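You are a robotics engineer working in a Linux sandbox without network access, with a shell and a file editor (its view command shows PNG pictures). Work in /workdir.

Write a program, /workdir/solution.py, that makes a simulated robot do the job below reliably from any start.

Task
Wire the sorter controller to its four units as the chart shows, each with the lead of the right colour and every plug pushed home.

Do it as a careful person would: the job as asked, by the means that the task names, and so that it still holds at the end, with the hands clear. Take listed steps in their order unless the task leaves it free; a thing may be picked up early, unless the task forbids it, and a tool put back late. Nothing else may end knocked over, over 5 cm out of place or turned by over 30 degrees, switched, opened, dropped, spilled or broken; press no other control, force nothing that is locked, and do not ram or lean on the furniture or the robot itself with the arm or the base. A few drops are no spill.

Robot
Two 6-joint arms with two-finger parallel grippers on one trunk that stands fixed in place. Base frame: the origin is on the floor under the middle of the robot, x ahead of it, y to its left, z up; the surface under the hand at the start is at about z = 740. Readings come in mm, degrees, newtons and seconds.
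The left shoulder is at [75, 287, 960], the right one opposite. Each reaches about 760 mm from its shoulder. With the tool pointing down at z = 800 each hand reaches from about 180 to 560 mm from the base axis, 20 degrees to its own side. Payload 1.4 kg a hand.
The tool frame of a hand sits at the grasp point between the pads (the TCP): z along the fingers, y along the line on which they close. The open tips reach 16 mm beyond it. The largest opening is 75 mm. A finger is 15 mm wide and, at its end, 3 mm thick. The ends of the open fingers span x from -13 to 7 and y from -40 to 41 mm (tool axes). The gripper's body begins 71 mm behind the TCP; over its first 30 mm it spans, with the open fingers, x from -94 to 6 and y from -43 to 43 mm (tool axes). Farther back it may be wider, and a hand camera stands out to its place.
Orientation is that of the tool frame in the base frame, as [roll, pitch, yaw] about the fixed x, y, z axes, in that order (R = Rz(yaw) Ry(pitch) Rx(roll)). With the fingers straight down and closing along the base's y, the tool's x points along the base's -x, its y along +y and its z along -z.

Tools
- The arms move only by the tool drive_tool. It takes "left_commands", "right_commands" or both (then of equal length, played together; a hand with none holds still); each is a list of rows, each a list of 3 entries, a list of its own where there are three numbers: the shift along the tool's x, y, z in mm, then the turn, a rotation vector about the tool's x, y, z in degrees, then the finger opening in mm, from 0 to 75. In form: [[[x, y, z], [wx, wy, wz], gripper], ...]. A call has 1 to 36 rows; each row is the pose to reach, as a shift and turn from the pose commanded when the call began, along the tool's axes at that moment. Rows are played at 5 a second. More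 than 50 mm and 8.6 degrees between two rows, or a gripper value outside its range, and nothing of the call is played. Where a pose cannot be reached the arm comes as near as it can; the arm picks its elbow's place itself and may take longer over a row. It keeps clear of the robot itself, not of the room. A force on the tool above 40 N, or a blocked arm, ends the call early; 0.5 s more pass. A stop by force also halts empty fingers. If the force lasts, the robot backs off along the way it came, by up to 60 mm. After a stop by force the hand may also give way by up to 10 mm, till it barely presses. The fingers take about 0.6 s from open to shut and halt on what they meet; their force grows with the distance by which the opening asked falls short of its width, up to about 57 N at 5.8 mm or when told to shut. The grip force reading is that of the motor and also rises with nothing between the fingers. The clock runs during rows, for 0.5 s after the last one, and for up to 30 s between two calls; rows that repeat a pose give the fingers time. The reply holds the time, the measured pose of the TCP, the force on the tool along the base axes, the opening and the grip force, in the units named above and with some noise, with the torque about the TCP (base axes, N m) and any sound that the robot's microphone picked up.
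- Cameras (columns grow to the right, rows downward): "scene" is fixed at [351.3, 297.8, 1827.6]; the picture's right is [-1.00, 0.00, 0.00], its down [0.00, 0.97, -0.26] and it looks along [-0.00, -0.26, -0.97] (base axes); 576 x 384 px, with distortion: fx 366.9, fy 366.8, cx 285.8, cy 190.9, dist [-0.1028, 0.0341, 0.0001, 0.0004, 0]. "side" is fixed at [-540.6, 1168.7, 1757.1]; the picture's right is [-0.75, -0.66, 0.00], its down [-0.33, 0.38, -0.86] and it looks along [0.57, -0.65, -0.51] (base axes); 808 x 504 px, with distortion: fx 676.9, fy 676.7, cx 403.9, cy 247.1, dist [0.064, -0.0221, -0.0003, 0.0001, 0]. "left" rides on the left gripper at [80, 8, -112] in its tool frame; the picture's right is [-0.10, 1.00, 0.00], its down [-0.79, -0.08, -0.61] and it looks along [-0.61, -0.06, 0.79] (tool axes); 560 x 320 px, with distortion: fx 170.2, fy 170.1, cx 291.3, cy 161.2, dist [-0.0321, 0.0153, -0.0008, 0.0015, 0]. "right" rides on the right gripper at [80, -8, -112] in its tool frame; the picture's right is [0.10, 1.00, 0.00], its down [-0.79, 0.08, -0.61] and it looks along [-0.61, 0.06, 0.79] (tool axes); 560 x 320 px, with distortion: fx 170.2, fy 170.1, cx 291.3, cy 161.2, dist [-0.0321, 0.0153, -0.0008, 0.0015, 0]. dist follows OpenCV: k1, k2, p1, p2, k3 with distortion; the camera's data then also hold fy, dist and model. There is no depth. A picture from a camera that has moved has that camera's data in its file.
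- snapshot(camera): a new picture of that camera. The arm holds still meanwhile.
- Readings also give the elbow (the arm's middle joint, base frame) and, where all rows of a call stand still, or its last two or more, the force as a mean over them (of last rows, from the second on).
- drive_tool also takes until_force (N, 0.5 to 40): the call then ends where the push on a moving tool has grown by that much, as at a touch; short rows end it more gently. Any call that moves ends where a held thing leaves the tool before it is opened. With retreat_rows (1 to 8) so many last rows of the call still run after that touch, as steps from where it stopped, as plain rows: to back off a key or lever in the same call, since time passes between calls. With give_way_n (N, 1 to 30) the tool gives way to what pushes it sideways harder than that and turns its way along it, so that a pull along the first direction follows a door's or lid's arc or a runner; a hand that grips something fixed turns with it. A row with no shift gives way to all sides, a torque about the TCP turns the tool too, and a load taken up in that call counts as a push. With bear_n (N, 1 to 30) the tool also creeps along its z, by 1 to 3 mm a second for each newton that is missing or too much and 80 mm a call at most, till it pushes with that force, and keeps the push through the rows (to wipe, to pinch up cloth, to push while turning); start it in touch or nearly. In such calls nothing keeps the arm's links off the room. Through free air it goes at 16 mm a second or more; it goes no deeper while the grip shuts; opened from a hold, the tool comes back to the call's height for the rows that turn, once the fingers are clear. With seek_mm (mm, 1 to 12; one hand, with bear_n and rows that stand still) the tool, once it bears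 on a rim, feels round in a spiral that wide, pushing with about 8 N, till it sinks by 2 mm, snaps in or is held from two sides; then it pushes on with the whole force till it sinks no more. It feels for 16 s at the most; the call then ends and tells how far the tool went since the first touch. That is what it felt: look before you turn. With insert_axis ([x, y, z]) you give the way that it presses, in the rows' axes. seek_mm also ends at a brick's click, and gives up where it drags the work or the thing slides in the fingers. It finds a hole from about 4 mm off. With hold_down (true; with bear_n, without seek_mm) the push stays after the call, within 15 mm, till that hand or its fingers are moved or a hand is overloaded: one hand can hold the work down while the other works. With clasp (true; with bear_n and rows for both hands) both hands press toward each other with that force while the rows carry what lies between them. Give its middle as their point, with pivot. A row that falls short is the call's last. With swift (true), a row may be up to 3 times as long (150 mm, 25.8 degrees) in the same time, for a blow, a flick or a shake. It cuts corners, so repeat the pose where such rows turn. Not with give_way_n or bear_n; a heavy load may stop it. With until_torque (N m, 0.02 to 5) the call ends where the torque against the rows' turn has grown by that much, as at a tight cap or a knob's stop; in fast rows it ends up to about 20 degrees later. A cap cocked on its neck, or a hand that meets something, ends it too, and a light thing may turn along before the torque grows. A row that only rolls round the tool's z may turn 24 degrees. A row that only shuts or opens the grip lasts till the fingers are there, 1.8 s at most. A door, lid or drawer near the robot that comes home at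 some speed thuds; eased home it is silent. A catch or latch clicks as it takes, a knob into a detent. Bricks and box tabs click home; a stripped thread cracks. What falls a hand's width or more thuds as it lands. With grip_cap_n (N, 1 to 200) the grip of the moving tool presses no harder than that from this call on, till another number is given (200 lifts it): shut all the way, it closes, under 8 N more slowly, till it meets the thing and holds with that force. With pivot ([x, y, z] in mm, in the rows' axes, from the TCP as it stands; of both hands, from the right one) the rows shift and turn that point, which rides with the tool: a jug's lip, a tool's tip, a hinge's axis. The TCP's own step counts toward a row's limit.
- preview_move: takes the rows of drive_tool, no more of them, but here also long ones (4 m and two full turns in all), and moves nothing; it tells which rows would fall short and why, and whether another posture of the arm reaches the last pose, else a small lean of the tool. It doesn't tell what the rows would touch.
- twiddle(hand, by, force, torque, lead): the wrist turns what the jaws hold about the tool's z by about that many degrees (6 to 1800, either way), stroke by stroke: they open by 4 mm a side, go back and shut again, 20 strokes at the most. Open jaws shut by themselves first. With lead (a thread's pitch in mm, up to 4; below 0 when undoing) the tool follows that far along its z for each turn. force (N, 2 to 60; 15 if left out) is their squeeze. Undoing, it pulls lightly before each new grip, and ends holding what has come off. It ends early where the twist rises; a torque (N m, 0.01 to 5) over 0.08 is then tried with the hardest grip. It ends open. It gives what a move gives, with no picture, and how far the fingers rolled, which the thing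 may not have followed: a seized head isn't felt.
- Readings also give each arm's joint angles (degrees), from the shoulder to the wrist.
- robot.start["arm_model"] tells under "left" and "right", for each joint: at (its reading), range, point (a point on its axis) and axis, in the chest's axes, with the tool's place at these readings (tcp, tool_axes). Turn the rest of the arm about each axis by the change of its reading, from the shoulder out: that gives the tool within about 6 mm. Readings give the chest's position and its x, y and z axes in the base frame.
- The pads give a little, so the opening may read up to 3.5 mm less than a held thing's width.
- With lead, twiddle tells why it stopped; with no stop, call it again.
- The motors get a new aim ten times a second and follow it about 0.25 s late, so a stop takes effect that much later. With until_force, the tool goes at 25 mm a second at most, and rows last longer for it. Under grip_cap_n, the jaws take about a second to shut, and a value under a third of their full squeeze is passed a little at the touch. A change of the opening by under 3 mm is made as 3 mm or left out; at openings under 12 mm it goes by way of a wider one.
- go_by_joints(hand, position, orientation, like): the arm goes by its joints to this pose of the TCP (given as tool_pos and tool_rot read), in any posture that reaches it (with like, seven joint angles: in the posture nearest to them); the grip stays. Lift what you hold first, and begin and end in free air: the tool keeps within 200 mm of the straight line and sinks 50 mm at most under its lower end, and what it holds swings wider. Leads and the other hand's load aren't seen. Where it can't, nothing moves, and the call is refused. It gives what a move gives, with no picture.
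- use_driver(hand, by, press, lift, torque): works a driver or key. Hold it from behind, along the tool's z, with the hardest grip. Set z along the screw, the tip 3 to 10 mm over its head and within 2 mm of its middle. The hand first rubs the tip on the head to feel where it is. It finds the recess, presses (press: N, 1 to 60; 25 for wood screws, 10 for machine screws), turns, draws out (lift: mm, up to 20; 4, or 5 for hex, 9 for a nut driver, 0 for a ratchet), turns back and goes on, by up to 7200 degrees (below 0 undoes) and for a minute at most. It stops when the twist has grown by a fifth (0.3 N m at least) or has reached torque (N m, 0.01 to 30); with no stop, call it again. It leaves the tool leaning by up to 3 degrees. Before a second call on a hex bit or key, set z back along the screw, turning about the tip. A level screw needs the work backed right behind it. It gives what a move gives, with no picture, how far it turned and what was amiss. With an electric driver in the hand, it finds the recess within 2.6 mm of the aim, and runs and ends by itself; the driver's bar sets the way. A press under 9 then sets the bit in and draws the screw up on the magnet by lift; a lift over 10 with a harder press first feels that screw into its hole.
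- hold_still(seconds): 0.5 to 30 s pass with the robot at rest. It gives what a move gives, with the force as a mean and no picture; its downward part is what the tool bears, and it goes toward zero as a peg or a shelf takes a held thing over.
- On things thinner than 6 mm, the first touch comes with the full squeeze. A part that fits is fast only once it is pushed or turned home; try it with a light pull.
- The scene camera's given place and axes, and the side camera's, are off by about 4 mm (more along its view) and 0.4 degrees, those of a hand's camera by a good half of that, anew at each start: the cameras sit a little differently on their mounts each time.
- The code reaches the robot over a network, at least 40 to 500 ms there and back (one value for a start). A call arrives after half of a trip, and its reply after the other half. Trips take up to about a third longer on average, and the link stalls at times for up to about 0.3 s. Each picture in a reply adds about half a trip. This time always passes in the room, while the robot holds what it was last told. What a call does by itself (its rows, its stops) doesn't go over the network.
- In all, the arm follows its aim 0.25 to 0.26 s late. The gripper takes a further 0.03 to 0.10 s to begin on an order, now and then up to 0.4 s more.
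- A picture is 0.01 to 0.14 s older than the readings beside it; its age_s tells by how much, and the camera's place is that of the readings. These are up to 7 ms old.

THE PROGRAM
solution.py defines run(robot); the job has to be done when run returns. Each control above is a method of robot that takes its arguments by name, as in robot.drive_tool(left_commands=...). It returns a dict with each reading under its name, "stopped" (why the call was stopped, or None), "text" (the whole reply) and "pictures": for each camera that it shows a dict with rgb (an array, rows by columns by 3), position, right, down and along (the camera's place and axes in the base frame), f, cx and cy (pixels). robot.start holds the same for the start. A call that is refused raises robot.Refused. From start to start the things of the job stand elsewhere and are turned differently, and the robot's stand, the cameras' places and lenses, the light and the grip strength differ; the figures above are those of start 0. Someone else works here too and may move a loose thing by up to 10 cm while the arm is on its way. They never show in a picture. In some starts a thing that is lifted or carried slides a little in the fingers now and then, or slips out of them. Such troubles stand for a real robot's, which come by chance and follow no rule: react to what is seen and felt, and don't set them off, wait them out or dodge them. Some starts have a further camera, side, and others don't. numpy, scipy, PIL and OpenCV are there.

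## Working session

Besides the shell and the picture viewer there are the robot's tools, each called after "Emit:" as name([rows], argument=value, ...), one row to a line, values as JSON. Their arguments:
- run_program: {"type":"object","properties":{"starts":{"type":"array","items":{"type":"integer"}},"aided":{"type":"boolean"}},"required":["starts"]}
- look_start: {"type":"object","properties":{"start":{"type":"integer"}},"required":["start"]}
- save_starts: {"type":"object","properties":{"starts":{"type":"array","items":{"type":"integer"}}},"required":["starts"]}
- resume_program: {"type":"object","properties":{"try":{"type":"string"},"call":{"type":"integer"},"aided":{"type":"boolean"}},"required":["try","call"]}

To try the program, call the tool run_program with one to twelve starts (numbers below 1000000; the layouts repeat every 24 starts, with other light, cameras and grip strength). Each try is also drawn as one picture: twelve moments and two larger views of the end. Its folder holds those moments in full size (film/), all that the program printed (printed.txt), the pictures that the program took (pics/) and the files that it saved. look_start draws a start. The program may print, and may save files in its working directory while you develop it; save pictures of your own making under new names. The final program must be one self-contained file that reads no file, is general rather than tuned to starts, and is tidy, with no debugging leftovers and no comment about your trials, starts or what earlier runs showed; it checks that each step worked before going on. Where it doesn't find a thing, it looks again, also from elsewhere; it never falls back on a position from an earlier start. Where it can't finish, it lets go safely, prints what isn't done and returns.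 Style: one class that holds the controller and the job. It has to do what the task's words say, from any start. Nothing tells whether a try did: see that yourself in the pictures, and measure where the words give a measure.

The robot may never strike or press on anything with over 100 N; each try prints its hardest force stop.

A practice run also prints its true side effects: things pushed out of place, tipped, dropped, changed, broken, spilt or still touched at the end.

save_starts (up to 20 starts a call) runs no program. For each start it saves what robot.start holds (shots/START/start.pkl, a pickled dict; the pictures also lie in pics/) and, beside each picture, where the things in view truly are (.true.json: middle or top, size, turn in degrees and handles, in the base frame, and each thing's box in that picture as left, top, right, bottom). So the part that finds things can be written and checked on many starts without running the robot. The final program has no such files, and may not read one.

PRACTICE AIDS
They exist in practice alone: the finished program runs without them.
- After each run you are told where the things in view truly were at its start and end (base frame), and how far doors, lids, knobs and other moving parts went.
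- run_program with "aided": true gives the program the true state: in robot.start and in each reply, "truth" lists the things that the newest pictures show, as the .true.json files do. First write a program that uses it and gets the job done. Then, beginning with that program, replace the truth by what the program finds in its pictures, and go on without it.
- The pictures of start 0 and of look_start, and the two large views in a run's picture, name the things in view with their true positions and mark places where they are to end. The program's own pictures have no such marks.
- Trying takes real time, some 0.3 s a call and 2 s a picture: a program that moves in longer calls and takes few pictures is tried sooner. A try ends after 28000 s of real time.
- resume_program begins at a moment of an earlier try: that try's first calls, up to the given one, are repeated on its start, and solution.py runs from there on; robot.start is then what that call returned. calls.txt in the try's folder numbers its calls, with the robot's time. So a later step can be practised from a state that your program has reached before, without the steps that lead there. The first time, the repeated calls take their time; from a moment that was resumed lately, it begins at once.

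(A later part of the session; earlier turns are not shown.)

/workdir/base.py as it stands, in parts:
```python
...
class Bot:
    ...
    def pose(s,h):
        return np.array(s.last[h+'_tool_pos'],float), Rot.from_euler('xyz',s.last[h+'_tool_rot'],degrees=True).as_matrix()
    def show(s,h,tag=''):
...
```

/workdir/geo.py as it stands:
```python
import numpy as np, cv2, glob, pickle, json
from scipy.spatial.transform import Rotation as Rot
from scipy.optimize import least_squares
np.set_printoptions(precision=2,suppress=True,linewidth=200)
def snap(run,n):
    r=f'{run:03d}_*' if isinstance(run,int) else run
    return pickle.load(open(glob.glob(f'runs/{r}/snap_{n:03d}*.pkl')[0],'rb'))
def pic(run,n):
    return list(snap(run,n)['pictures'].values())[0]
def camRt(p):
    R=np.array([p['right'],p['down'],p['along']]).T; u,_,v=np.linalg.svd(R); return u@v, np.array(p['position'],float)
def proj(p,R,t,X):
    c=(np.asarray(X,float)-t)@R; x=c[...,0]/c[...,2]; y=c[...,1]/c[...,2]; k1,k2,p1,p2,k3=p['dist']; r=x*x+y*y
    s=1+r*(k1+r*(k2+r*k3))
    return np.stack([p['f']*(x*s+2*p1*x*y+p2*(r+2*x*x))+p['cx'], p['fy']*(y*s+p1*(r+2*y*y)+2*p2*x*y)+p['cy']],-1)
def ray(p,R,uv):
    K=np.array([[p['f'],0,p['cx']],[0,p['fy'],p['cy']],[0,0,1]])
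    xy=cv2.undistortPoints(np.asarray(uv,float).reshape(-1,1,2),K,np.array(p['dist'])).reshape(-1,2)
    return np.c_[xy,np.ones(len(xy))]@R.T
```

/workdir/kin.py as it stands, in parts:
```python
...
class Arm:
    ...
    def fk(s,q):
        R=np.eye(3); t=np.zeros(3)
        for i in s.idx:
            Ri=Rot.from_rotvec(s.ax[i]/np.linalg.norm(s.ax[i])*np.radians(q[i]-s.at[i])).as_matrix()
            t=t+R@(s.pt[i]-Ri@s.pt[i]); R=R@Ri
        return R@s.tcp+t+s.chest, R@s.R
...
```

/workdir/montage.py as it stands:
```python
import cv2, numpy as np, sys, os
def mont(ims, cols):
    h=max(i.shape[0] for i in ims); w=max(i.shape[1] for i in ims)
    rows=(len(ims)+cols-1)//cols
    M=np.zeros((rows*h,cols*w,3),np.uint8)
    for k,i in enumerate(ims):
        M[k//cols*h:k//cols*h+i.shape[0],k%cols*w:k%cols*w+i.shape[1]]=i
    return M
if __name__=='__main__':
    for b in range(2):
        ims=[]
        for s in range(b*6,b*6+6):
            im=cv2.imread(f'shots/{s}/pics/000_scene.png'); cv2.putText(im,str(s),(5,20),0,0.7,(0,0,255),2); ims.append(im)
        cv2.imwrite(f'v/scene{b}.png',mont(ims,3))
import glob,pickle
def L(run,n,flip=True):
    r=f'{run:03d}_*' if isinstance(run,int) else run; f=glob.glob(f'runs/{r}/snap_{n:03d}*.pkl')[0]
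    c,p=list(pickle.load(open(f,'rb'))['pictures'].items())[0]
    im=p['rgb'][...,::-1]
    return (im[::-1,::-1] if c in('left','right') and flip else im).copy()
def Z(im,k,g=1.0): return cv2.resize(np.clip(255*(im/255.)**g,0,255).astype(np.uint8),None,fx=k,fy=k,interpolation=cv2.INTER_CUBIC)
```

```bash
cd /workdir; cat > cal_box.py <<'E'
from geo import *
from montage import mont
import sys
# d: W,H,D,CW,CH,CD,y1,y2,r,hs
def boxes(d):
    W,H,D,CW,CH,CD,y1,y2,r=d[:9]
    return [(y2,W,H,D),(y1,W,H,D),(0,CW,CH,CD),(-y1,W,H,D),(-y2,W,H,D)]
def edge_points(d,eye):
    r=d[8]
    out=[]
    for bi,(yc,w,H,D) in enumerate(boxes(d)):
        lo=np.array([r,yc-w/2+r,r]); hi=np.array([D-r,yc+w/2-r,H-r])
        for ax in range(3):
            a,b=[i for i in range(3) if i!=ax]
            for sa in(-1,1):
                for sb in(-1,1):
                    n=30 if (ax==1 and bi==2) else 10
                    s=(np.arange(n)+1)/(n+1)
                    P=np.zeros((n,3)); P[:,ax]=lo[ax]+s*(hi[ax]-lo[ax]); P[:,a]=hi[a] if sa>0 else lo[a]; P[:,b]=hi[b] if sb>0 else lo[b]
                    na=np.eye(3)[a]*sa; nb=np.eye(3)[b]*sb; T=np.eye(3)[ax]
                    v=eye-P; v/=np.linalg.norm(v,axis=1)[:,None]
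                    va=v@na; vb=v@nb
                    vis=np.maximum(va,vb)>0.1
                    sil=np.minimum(va,vb)<0
                    N=np.cross(v,T); N/=np.linalg.norm(N,axis=1)[:,None]; N*=np.sign(N@(na+nb))[:,None]
                    N[~sil]=(na+nb)/2**.5
                    vis&=sil|(np.minimum(va,vb)>.15)
                    out.append(np.c_[P+r*N,np.tile(T,(n,1)),vis,sil,np.full(n,bi)])
    for y,sq in [(d[7],1),(d[6],0),(75,0),(25,1),(-25,1),(-75,0),(-d[6],0),(-d[7],1)]:
        if sq:
            for s in(-.6,0,.6):
                for g in(-1,1):
                    out.append([[0,y+s*d[10],d[9]+g*d[11],0,1,0,1,2,5],[0,y+g*d[10],d[9]+s*d[11]*.8,0,0,1,1,2,5]])
        else:
            for a in np.arange(8)*np.pi/4: out.append([[0,y+d[12]*np.cos(a),d[9]+d[12]*np.sin(a),0,-np.sin(a),np.cos(a),1,2,5]])
    return np.vstack(out)
def hidden(d,eye,P):
    h=np.zeros(len(P),bool)
    for yc,w,H,D in boxes(d):
        lo=np.array([2,yc-w/2+2,0]); hi=np.array([D-2,yc+w/2-2,H-2])
        v=eye-P; t0=(lo-P)/v; t1=(hi-P)/v
        a=np.minimum(t0,t1).max(1); b=np.maximum(t0,t1).min(1)
        h|=(a<b)&(b>0)&(a<1)&((b-a)*np.linalg.norm(v,axis=1)>1)
    return h
def prep(p):
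    im=np.sqrt(p['rgb'].astype(np.float32)/255)
    return cv2.GaussianBlur(im,(0,0),0.5)
def measure(img,uv,nn,reach):
    s=np.arange(-reach-1,reach+1.01,.25); tt=np.c_[-nn[:,1],nn[:,0]]
    prof=0
    for o in(-1,0,1):
        g=(uv[:,None]+s[None,:,None]*nn[:,None]+o*tt[:,None]).astype(np.float32)
        prof=prof+cv2.remap(img,g[...,0],g[...,1],cv2.INTER_CUBIC,borderMode=cv2.BORDER_REPLICATE)/3
    G=np.linalg.norm(prof[:,4:]-prof[:,:-4],axis=2); s=s[2:-2]
    pk=(G[:,1:-1]>=G[:,2:])&(G[:,1:-1]>G[:,:-2])
    sc=np.where(pk,G[:,1:-1]*np.exp(-.7*(s[1:-1]/reach)**2),0)
    k=sc.argmax(1)+1; i=np.arange(len(k))
    a,b,c=G[i,k-1],G[i,k],G[i,k+1]
    off=s[k]+.25*.5*(a-c)/np.minimum(a-2*b+c,-1e-9)
    return off,np.where(sc.max(1)>0,b,0)
def pose(v,e):
    return Rot.from_rotvec(e[:3]).as_matrix()@v['R'], v['t']+e[3:]
def collect(v,d,reach):
    E=edge_points(d,v['t']); ok=(E[:,6]>0)&~hidden(d,v['t'],E[:,:3])&(((E[:,:3]-v['t'])@v['R'][:,2])>30)
    if reach>2.5: ok&=E[:,7]<2
    c=(E[:,:3]-v['t'])@v['R']; ok&=(np.abs(c[:,0])<2.0*c[:,2])&(np.abs(c[:,1])<1.2*c[:,2])
    uv=proj(v['p'],v['R'],v['t'],E[:,:3]); h,w=v['img'].shape[:2]
    ok&=(uv[:,0]>4)&(uv[:,0]<w-5)&(uv[:,1]>4)&(uv[:,1]<h-5)
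    if 'mask' in v: ok[ok]&=~v['mask'][uv[ok,1].round().astype(int),uv[ok,0].round().astype(int)]
    idx=np.where(ok)[0]; uv=uv[idx]
    t=proj(v['p'],v['R'],v['t'],E[idx,:3]+.1*E[idx,3:6])-uv; t/=np.linalg.norm(t,axis=1)[:,None]; nn=np.c_[-t[:,1],t[:,0]]
    off,g=measure(v['img'],uv,nn,reach)
    k=g>.025
    return idx[k],(uv+off[:,None]*nn)[k],nn[k],(np.minimum(g/.08,1)*np.where(E[idx,7]==0,.5,1))[k]
def fitview(v,d,reaches=(10,8,6,4,3,2,1.5)):
    for reach in reaches:
        idx,q,nn,w=collect(v,d,reach); P=edge_points(d,v['t'])[idx,:3]
        f=lambda e:w*((proj(v['p'],*pose(v,e),P)-q)*nn).sum(1)
        s=least_squares(f,np.zeros(6),loss='cauchy',f_scale=reach/4,x_scale=[.01]*3+[2]*3)
        v['R'],v['t']=pose(v,s.x)
    return np.array([len(idx),np.median(np.abs(s.fun/w)),np.mean(np.abs(s.fun/w)<.5)])
def draw(v,d,k=3):
    im=cv2.resize(v['p']['rgb'][...,::-1],None,fx=k,fy=k,interpolation=cv2.INTER_CUBIC)
    idx,q,nn,w=collect(v,d,2); uv=proj(v['p'],v['R'],v['t'],edge_points(d,v['t'])[idx,:3])
    for a,b in zip(uv,q):
        cv2.circle(im,tuple(np.int32(((a+.5)*k-.5)*8)),10,(0,255,0) if np.linalg.norm(a-b)<.5 else (0,0,255),-1,cv2.LINE_AA,3)
    return im
def coarse(v,d):
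    E=edge_points(d,v['t']); E=E[(E[:,6]>0)&(E[:,7]==1)&~hidden(d,v['t'],E[:,:3])]
    im=cv2.GaussianBlur(v['img'],(0,0),1.5); gx=cv2.Sobel(im,-1,1,0)/8; gy=cv2.Sobel(im,-1,0,1)/8
    gx[v['mask']]=0; gy[v['mask']]=0
    uv=proj(v['p'],v['R'],v['t'],E[:,:3]); t=proj(v['p'],v['R'],v['t'],E[:,:3]+E[:,3:6])-uv; t/=np.linalg.norm(t,axis=1)[:,None]
    a=np.radians(np.arange(-7,7.1,1)); best=(-1e9,)
    c=(E[:,:3]-v['t'])@v['R']; ok=(np.abs(c[:,0])<1.6*c[:,2]); E=E[ok]; t=t[ok]
    for e in np.stack(np.meshgrid(a[2:-2],a,a[2:-2]),-1).reshape(-1,3):
        R,tt=pose(v,np.r_[e,0,0,0]); u=proj(v['p'],R,tt,E[:,:3]).astype(np.float32)[None]
        X=cv2.remap(gx,u[...,0],u[...,1],1)[0]; Y=cv2.remap(gy,u[...,0],u[...,1],1)[0]
        sc=np.minimum(np.linalg.norm(-t[:,1:]*X+t[:,:1]*Y,axis=1),.04).sum()-np.minimum(np.linalg.norm(t[:,:1]*X+t[:,1:]*Y,axis=1),.04).sum()
        if sc>best[0]: best=(sc,R)
    v['R']=best[1]
FING=np.array([(7,0,16),(7,2.5,16),(-6,0,15),(6,7,-11),(6,24,-48),(6,24,-66),(6,0,-66),(-46,0,-27),(-80,0,-66)])
def gripmask(o,h):
    p=o['pictures'][h]; rd=o['read']; T=Rot.from_euler('xyz',rd[h+'_tool_rot'],degrees=True).as_matrix(); m=np.zeros(p['rgb'].shape[:2],np.uint8)
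    for sg in(1,-1):
        P=((FING+[0,rd[h+'_width']/2,0])*[1,sg,1])@T.T+rd[h+'_tool_pos']
        cv2.fillConvexPoly(m,cv2.convexHull(np.int32(proj(p,*camRt(p),P))),1)
    m[210:,170:410]=1
    return cv2.dilate(m,np.ones((9,9)))>0
D0=np.array([72,70,60,212,73,70,184,287,1.5,35.4,6.3,4.8,3.0])
if __name__=='__main__':
    d=D0; V=[]
    for run,org in [('006_start3',(490,5,740)),('006_start10',(490,5,740))]:
        for n in range(13,43):
            o=snap(run,n); h,p=list(o['pictures'].items())[0]; R,t=camRt(p); v=dict(p=p,R=R,t=t-org,img=prep(p),R0=R,t0=t-org,mask=gripmask(o,h),o=o,h=h,run=run,n=n)
            coarse(v,d); v['q']=fitview(v,d); V.append(v)
    for it in range(5):
        G=[v for v in V if v['q'][2]>.55]
        M=[collect(v,d,1.5) for v in G]; N=len(d)
        def f(x):
            dd=x[:N]; r=[]
            for j,(v,(idx,q,nn,w)) in enumerate(zip(G,M)):
                r=np.r_[r,w*((proj(v['p'],*pose(v,x[N+6*j:N+6+6*j]),edge_points(dd,v['t'])[idx,:3])-q)*nn).sum(1)]
            return r
        from scipy.sparse import lil_matrix
        S=lil_matrix((sum(len(m[0]) for m in M),N+6*len(G))); S[:,:N]=1; o=0
        for j,m in enumerate(M): S[o:o+len(m[0]),N+6*j:N+6+6*j]=1; o+=len(m[0])
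        from scipy.optimize._numdiff import approx_derivative
        x=np.r_[d,np.zeros(6*len(G))]; J=approx_derivative(f,x,method='2-point',abs_step=1e-5,sparsity=S).toarray(); r=f(x); dx=0*x
        for k in range(10):
            w=1/(1+((r+J@dx)/.3)**2); dx=-np.linalg.solve(J.T@(J*w[:,None])+1e-4*np.eye(len(x)),J.T@(w*r))
        d=d+dx[:N]
        for j,v in enumerate(G): v['R'],v['t']=pose(v,dx[N+6*j:N+6+6*j])
        for v in V: v['q']=fitview(v,d,(4,2,1.5))
        print(d,np.median(np.abs(r)),len(G))
    for v in V: print(v['n'],v['q'],Rot.from_matrix(v['R']@v['R0'].T).as_rotvec(degrees=True),v['t']-v['t0'])
    pickle.dump((V,d),open('v/V.pkl','wb'))
    cv2.imwrite('v/a.png',mont([draw(V[i],d)[::-1,::-1][300:750] for i in (0,5,8,20)],1))
E
time python3 cal_box.py
```

```text
[ 75.04  72.35  57.58 215.25  76.14  65.62 185.07 289.85   2.49  37.38   6.16   3.99   2.52] 0.21599631570280164 59
[ 75.53  73.18  57.58 215.71  77.11  65.46 185.16 290.1    3.02  37.71   6.13   3.93   2.53] 0.13562270253897507 60
[ 75.62  73.37  57.61 215.8   77.31  65.49 185.18 290.15   3.15  37.77   6.12   3.93   2.52] 0.1357548236846931 60
[ 75.64  73.39  57.61 215.82  77.36  65.45 185.18 290.16   3.17  37.77   6.12   3.93   2.52] 0.1355391666293267 60
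[ 75.64  73.4   57.61 215.81  77.36  65.43 185.18 290.14   3.17  37.77   6.12   3.93   2.52] 0.13665601611137873 60
13 [485.     0.13   0.9 ] [ 1.76  1.21 -3.42] [4.99 9.68 2.12]
14 [370.     0.16   0.84] [ 0.45  0.27 -3.43] [7.48 5.28 0.72]
15 [196.     0.16   0.89] [ 1.21  0.84 -3.37] [4.43 8.82 1.38]
16 [284.     0.15   0.86] [ 1.99  1.62 -3.41] [ 5.48 11.35  3.86]
17 [212.     0.11   0.92] [ 2.36  1.08 -3.39] [ 5.69 12.41  1.41]
18 [228.     0.12   0.91] [ 2.36  1.23 -3.58] [ 4.98 11.08  1.96]
19 [202.     0.1    0.92] [ 2.3   1.01 -3.4 ] [ 5.59 12.89  0.65]
20 [261.     0.11   0.9 ] [ 2.31  1.38 -3.38] [ 5.68 12.21  2.1 ]
21 [341.     0.17   0.86] [ 2.73  1.84 -3.37] [ 7.36 13.93  3.1 ]
22 [313.     0.2    0.88] [ 3.16  1.63 -3.35] [ 8.6  15.13  1.07]
23 [274.     0.15   0.86] [ 3.35  1.53 -3.33] [ 9.49 15.43 -0.01]
24 [252.     0.15   0.89] [ 3.41  1.19 -3.19] [ 8.07 14.76 -0.44]
25 [229.     0.14   0.92] [ 3.26  2.01 -2.76] [ 5.43 12.33 -0.56]
26 [164.     0.12   0.86] [ 3.3   0.42 -3.64] [10.56 14.63  0.11]
27 [389.     0.14   0.91] [ 1.48  1.86 -3.81] [ 8.13 11.03  5.53]
28 [459.     0.14   0.91] [ 0.97 -2.7  -0.12] [ 3.27  2.21 -1.36]
29 [315.     0.15   0.89] [-0.32 -2.62 -0.03] [ 3.85 -1.86  0.23]
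30 [183.     0.13   0.91] [ 0.58 -2.53 -0.04] [ 3.98 -1.06 -0.21]
31 [232.     0.1    0.94] [ 1.21 -2.68 -0.12] [ 2.94  0.96 -2.22]
32 [148.     0.16   0.82] [ 2.15 -3.05  1.7 ] [-2.07 -6.04 -3.29]
33 [207.     0.12   0.93] [ 1.4  -2.38  0.08] [ 2.63  2.49 -1.82]
34 [139.     0.15   0.85] [ 2.08 -2.81  1.64] [-1.95 -6.12 -2.68]
35 [158.     0.18   0.82] [ 2.22 -2.97  1.64] [-2.6  -6.03 -3.09]
36 [264.     0.14   0.91] [ 1.68 -1.98 -0.15] [ 2.88  2.26 -2.47]
37 [276.     0.15   0.86] [ 1.87 -1.44  0.02] [ 2.66  2.09 -3.11]
38 [258.     0.16   0.88] [ 1.89 -0.99 -0.  ] [ 2.79  2.68 -3.01]
39 [258.     0.16   0.86] [ 1.93 -1.31 -0.14] [ 1.68  3.56 -3.08]
40 [219.     0.14   0.88] [ 2.   -1.09 -0.56] [ 3.58  5.92 -2.74]
41 [186.     0.15   0.87] [ 1.94 -1.39  0.39] [ 0.6   2.24 -3.14]
42 [428.     0.18   0.9 ] [ 1.64 -1.74 -0.01] [ 1.78  3.04 -2.61]
13 [447.     0.16   0.85] [-0.71 -2.1   1.51] [ 3.43 -3.79 -0.03]
14 [335.     0.24   0.75] [-0.15 -1.34  1.24] [ 4.5  -2.39  0.92]
15 [189.     0.15   0.87] [-0.6  -1.49  1.33] [ 4.81 -1.92  0.99]
16 [234.     0.16   0.83] [-0.83 -1.91  1.39] [ 4.38 -3.22 -0.2 ]
17 [143.     0.2    0.78] [-1.65 -2.61 -0.26] [-1.78  2.61 -1.63]
18 [146.     0.27   0.66] [-2.06 -3.06 -1.33] [-6.92  2.8  -1.21]
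19 [167.     0.37   0.62] [-1.31 -3.05 -0.32] [-1.95  2.95 -4.64]
20 [170.     0.24   0.76] [-1.69 -2.49 -0.37] [-1.53  3.89 -1.56]
21 [278.     0.17   0.83] [-1.06 -1.47  1.27] [ 5.39 -3.49 -0.99]
22 [263.     0.16   0.88] [-1.16 -1.75  1.09] [ 5.09 -3.4  -4.16]
23 [233.     0.16   0.85] [-1.17 -1.55  1.04] [ 5.1  -3.38 -4.67]
24 [261.     0.19   0.83] [-1.16 -1.23  1.18] [ 4.91 -3.77 -1.85]
25 [218.     0.21   0.84] [-1.32 -1.9   1.18] [ 6.19 -4.42 -4.07]
26 [186.     0.19   0.82] [-1.09 -1.28  0.78] [ 2.93 -3.11 -2.91]
27 [428.     0.24   0.83] [-0.63 -1.41  1.1 ] [ 4.41 -4.55 -1.04]
28 [456.     0.16   0.91] [-2.87  1.02  1.26] [ 5.7  -4.53  0.03]
29 [320.     0.14   0.89] [-1.73  1.23  1.47] [ 6.79 -0.93  0.9 ]
30 [175.     0.13   0.93] [-2.33  1.52  1.45] [ 6.56 -4.4   1.28]
31 [220.     0.12   0.91] [-3.04  1.04  1.32] [ 6.43 -6.29  0.59]
32 [195.     0.12   0.9 ] [-3.28  0.89  1.43] [ 7.32 -8.06  0.25]
33 [192.     0.13   0.9 ] [-3.26  0.78  1.55] [ 6.39 -6.02 -0.13]
34 [177.     0.13   0.89] [-3.26  0.79  1.44] [ 7.14 -7.99 -0.66]
35 [214.     0.12   0.92] [-3.27  0.84  1.44] [ 7.31 -8.04 -0.66]
36 [258.     0.15   0.87] [-3.57  0.53  1.41] [ 8.26 -8.84 -1.25]
37 [270.     0.15   0.83] [-3.77  0.15  1.69] [  8.95 -10.28  -2.79]
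38 [188.     0.29   0.61] [-4.88 -1.34 -0.22] [-1.99 -5.33 -4.25]
39 [254.     0.17   0.87] [-3.88  0.06  1.69] [  9.4  -10.74  -2.66]
40 [157.     0.29   0.66] [-4.77 -2.79 -1.46] [ -7.14   3.16 -15.54]
41 [174.     0.14   0.87] [-3.69 -0.44  1.98] [  9.76 -10.96  -2.1 ]
42 [391.     0.18   0.89] [-2.92  1.12  2.43] [ 9.64 -7.19  2.87]
real	0m53.707s
user	0m55.435s
sys	0m0.902s
```

View /workdir/v/a.png

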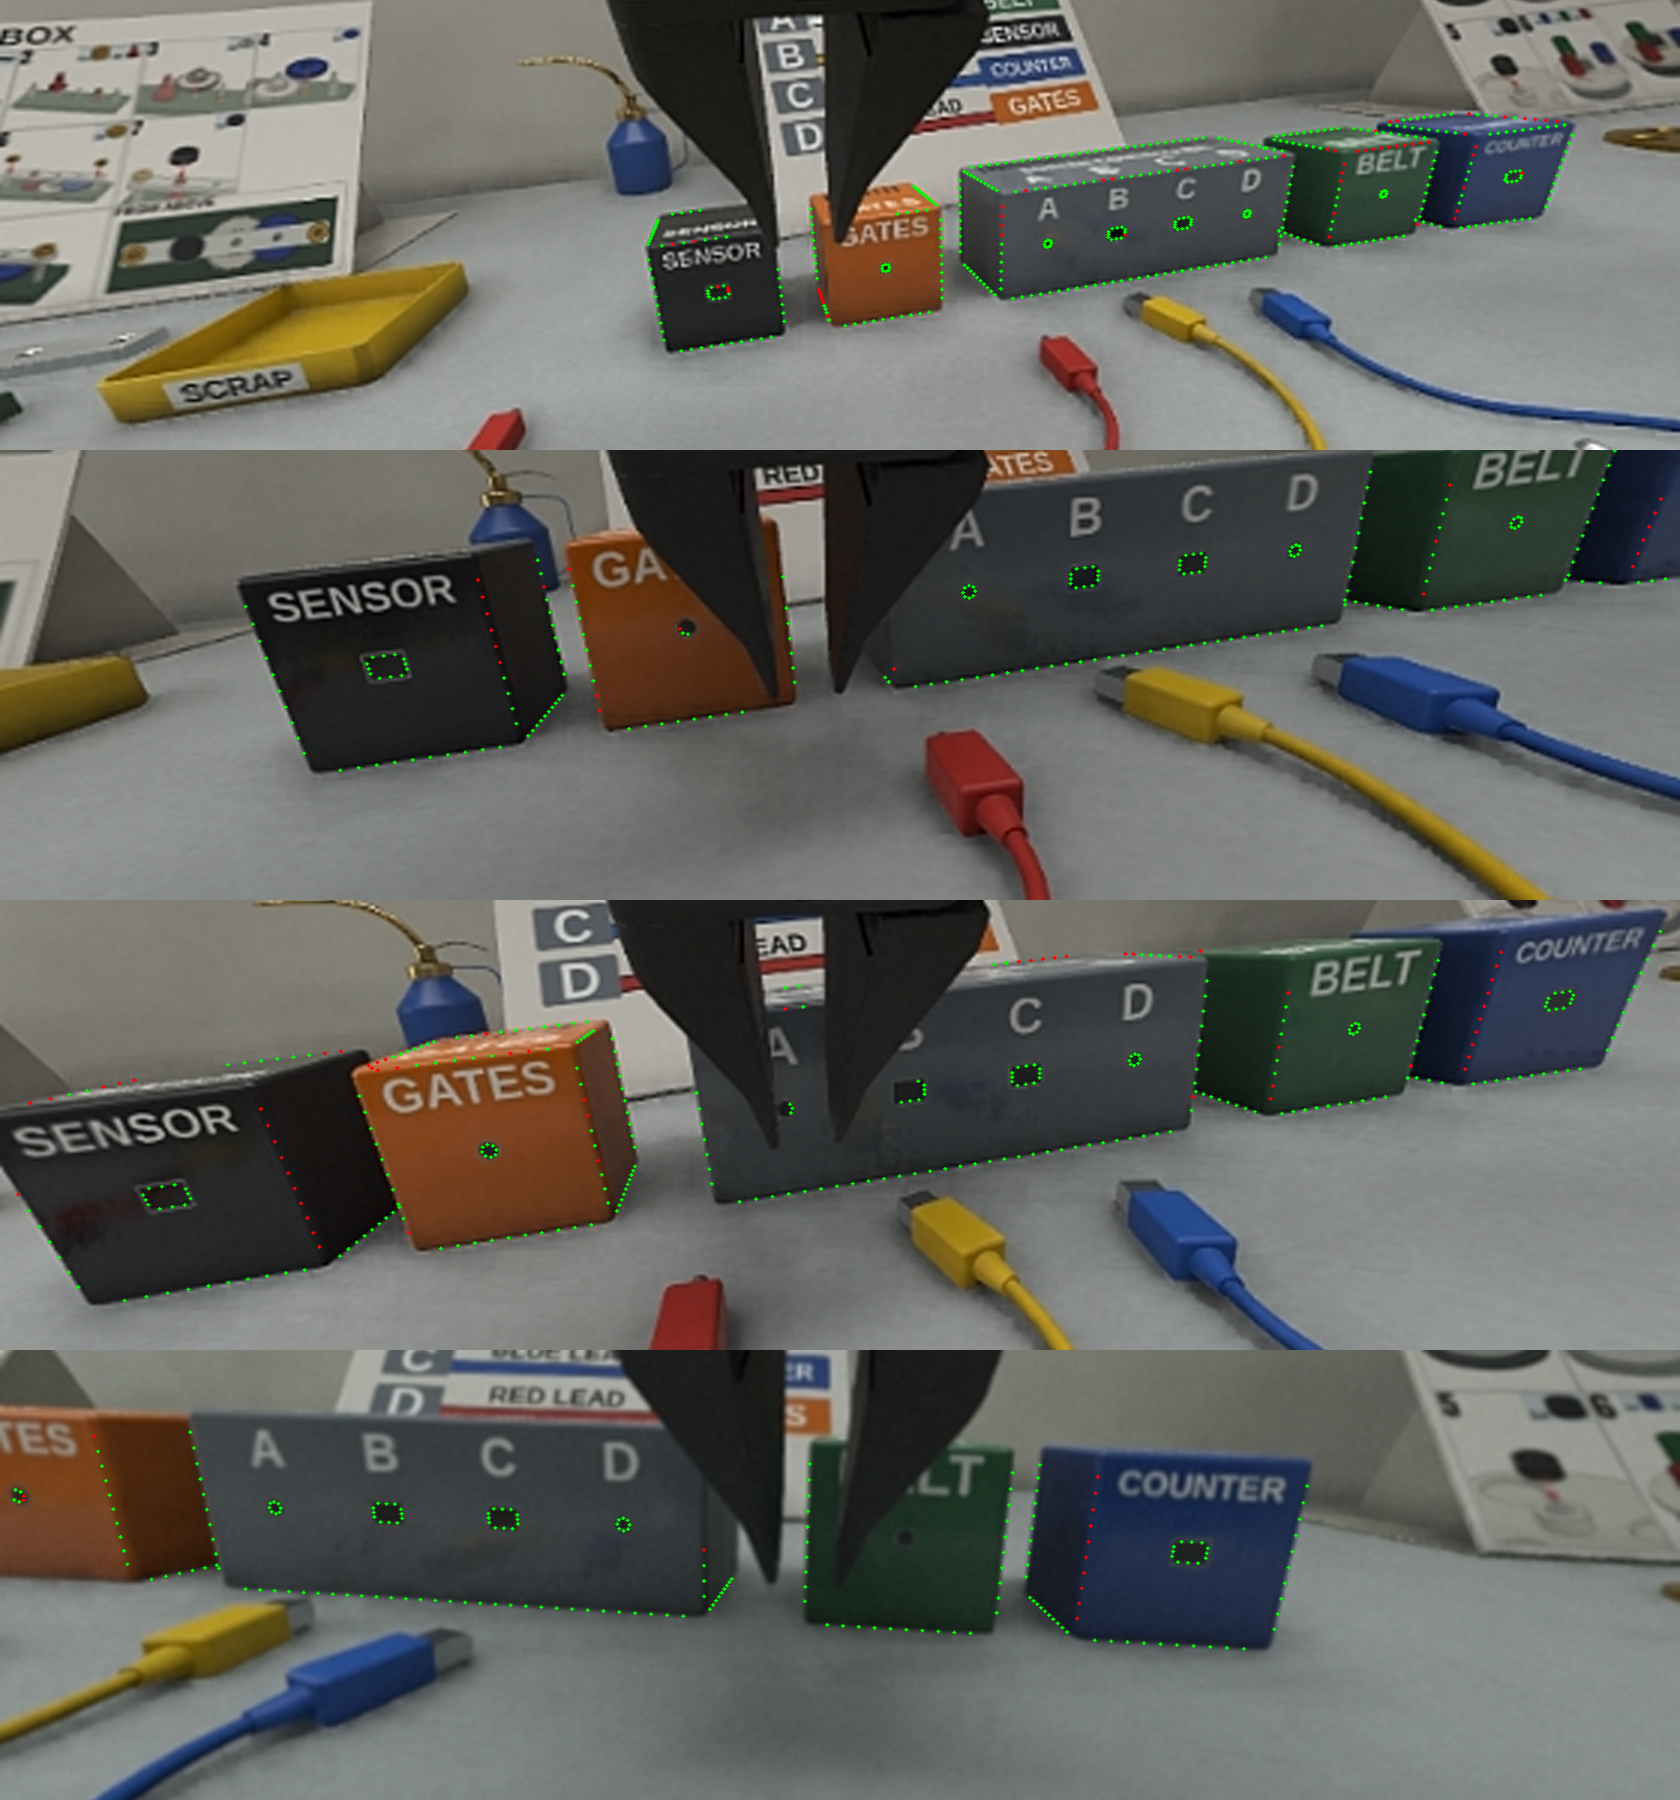

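```bash
cd /workdir; cat > cal_arm.py <<'E'
from geo import *
from kin import Arm
V,d=pickle.load(open('v/V.pkl','rb'))
def axes(a,q):
    R=np.eye(3); t=np.zeros(3); out=[]
    for i in a.idx:
        ax=a.ax[i]/np.linalg.norm(a.ax[i]); out.append((R@ax,R@a.pt[i]+t+a.chest))
        Ri=Rot.from_rotvec(ax*np.radians(q[i]-a.at[i])).as_matrix()
        t=t+R@(a.pt[i]-Ri@a.pt[i]); R=R@Ri
    return out
bad={'006_start3':(32,34,35),'006_start10':(17,18,19,20,38,40)}
for run,s in(('006_start3',3),('006_start10',10)):
  st=pickle.load(open(f'shots/{s}/start.pkl','rb'))
  for h in('left','right'):
    a=Arm(st,h); A=[]; b=[]; fk=[]
    G=[v for v in V if v['run']==run and v['h']==h and v['n'] not in bad[run]]
    for v in G:
        rd=v['o']['read']; q=np.array(rd[h+'_joint angles']); p,R=a.fk(q); fk.append(p-rd[h+'_tool_pos'])
        c=np.array(rd[h+'_tool_pos']); cam=v['t0']+[490,5,740]; dR=v['R']@v['R0'].T
        ax=axes(a,q); J=np.array([np.r_[w*57.3*3,np.cross(w,c-o)] for w,o in ax]).T/57.3
        T=Rot.from_euler('xyz',rd[h+'_tool_rot'],degrees=True).as_matrix()
        g=np.array([np.cross(ax[4][1]-o,[0,0,-1])@w for w,o in ax])/400
        M=np.c_[J,(J*g)[:,1:3],np.r_[np.zeros((3,3)),np.eye(3)],np.r_[np.zeros((3,3)),T]]
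        A.append(M); b.append(np.r_[Rot.from_matrix(dR).as_rotvec(degrees=True)*3,v['t']-v['t0']+(dR-np.eye(3))@(c-cam)])
    A=np.vstack(A); b=np.concatenate(b); pr=np.r_[[2]*6,1,1,10,10,2,2,2,2]
    x=np.linalg.solve(A.T@A/.25+np.diag(1/pr**2.),A.T@b/.25)
    r=(b-A@x).reshape(-1,6)/[3,3,3,1,1,1]
    print(run,h,'fk',np.abs(fk).max(0),'\n x',x,'\n rms',r.std(0),'raw',(b.reshape(-1,6)/[3,3,3,1,1,1]).std(0),'mean',(b.reshape(-1,6)/[3,3,3,1,1,1]).mean(0))
    if s==3 and h=='left': print(r)
E
python3 cal_arm.py
```

```text
006_start3 left fk [0.46 0.48 0.51] 
 x [-0.35 -1.86  1.41  0.83 -0.99 -4.03  1.38 -0.47 14.69 -0.71  0.87  1.55 -0.21 -1.75] 
 rms [0.31 0.25 0.12 0.47 0.72 1.02] raw [0.85 0.49 0.22 1.4  3.31 1.56] mean [ 2.36  1.27 -3.39  5.04  6.27 -1.76]
[[-0.16  0.24 -0.01 -1.13  0.25  0.94]
 [-0.86 -0.09 -0.05  0.62 -1.07  0.37]
 [-0.51 -0.36  0.07 -0.07  0.15  0.17]
 [-0.18  0.2  -0.01 -0.01  0.15  1.26]
 [-0.02 -0.37 -0.02  0.2   0.16 -0.33]
 [-0.03 -0.3  -0.22 -0.48 -1.51  0.28]
 [-0.02 -0.48 -0.01  0.23  0.67 -1.13]
 [ 0.01 -0.1   0.02 -0.08  0.19 -0.31]
 [ 0.04  0.23 -0.03  0.37  0.61  0.83]
 [ 0.09 -0.07 -0.06  0.47  0.81  0.57]
 [ 0.08 -0.21 -0.07  0.7   0.87  0.71]
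 [ 0.36 -0.42  0.06  0.01  0.5  -1.76]
 [ 0.27 -0.45  0.28 -0.19 -0.29 -1.07]
 [ 0.43 -0.28 -0.26 -0.64 -0.27 -1.9 ]
 [ 0.14  0.21 -0.1   0.04 -1.23  1.44]]
006_start3 right fk [0.39 0.55 0.64] 
 x [-0.22 -1.46  0.71 -2.95 -0.38  0.02  1.31  0.05 -0.56 -2.86  1.4   1.75  2.73  0.1 ] 
 rms [0.13 0.15 0.19 0.53 0.64 0.83] raw [0.67 0.63 0.21 1.2  2.3  2.44] mean [ 1.4  -1.91 -0.06  4.02  2.94  2.42]
006_start10 left fk [0.61 0.44 0.63] 
 x [-0.01 -1.52  0.96 -2.07  0.66  1.13  1.4  -0.17  3.05  0.26  2.2   0.6  -0.99  0.31] 
 rms [0.23 0.24 0.18 0.82 0.52 0.89] raw [0.33 0.27 0.19 0.64 1.15 2.06] mean [-0.9  -1.59  1.19  5.95 -1.34  2.04]
006_start10 right fk [0.39 0.52 0.7 ] 
 x [ 0.19 -1.5   0.95  1.28  1.25 -2.57  1.25 -0.23 15.79 -0.51 -0.04  1.59  2.66 -1.41] 
 rms [0.15 0.2  0.16 0.57 0.73 0.83] raw [0.57 0.52 0.3  1.39 2.93 1.04] mean [-3.14  0.73  1.58  6.71 -6.15 -2.66]
```

```bash
cd /workdir; cat > cal_plug.py <<'E'
from cal_box import *
V,d=pickle.load(open('v/V.pkl','rb'))
# rectify: side and top orthographic looks at plugs, super-resolved faces
def ortho(v,O,U,W,ur,wr,k):
    u=np.arange(ur[0],ur[1],1/k); w=np.arange(wr[0],wr[1],1/k)
    X=np.array(O,float)+u[None,:,None]*np.array(U,float)+w[:,None,None]*np.array(W,float)
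    uv=proj(v['p'],v['R'],v['t'],X).astype(np.float32)
    im=cv2.remap(v['p']['rgb'][...,::-1].copy(),uv[...,0],uv[...,1],cv2.INTER_CUBIC).astype(np.float32)
    m=cv2.remap((~v['mask']).astype(np.float32),uv[...,0],uv[...,1],cv2.INTER_NEAREST)
    return im,m
out=[]
for y in (290,185,75,25,-25,-75,-185,-290):
    S=0;M=1e-6
    for v in V:
        if v['q'][2]<.83 or np.linalg.norm(v['t']-[0,y,38])>260: continue
        im,m=ortho(v,(0,y,37.77),(0,-1,0),(0,0,-1),(-12,12),(-12,12),10); S=S+im*m[...,None]; M=M+m[...,None]
    out.append(np.clip(255*(S/M/255)**.6,0,255).astype(np.uint8))
from montage import L,Z
a=mont(out,8)
b=Z(L('006_start3',18)[190:290,290:560],7)
c=Z(L('006_start3',33)[170:270,0:270],7)
cv2.imwrite('v/a.png',np.vstack([a[:,:1890],b,c]))
E
python3 cal_plug.py
```

```text
(no output)
```

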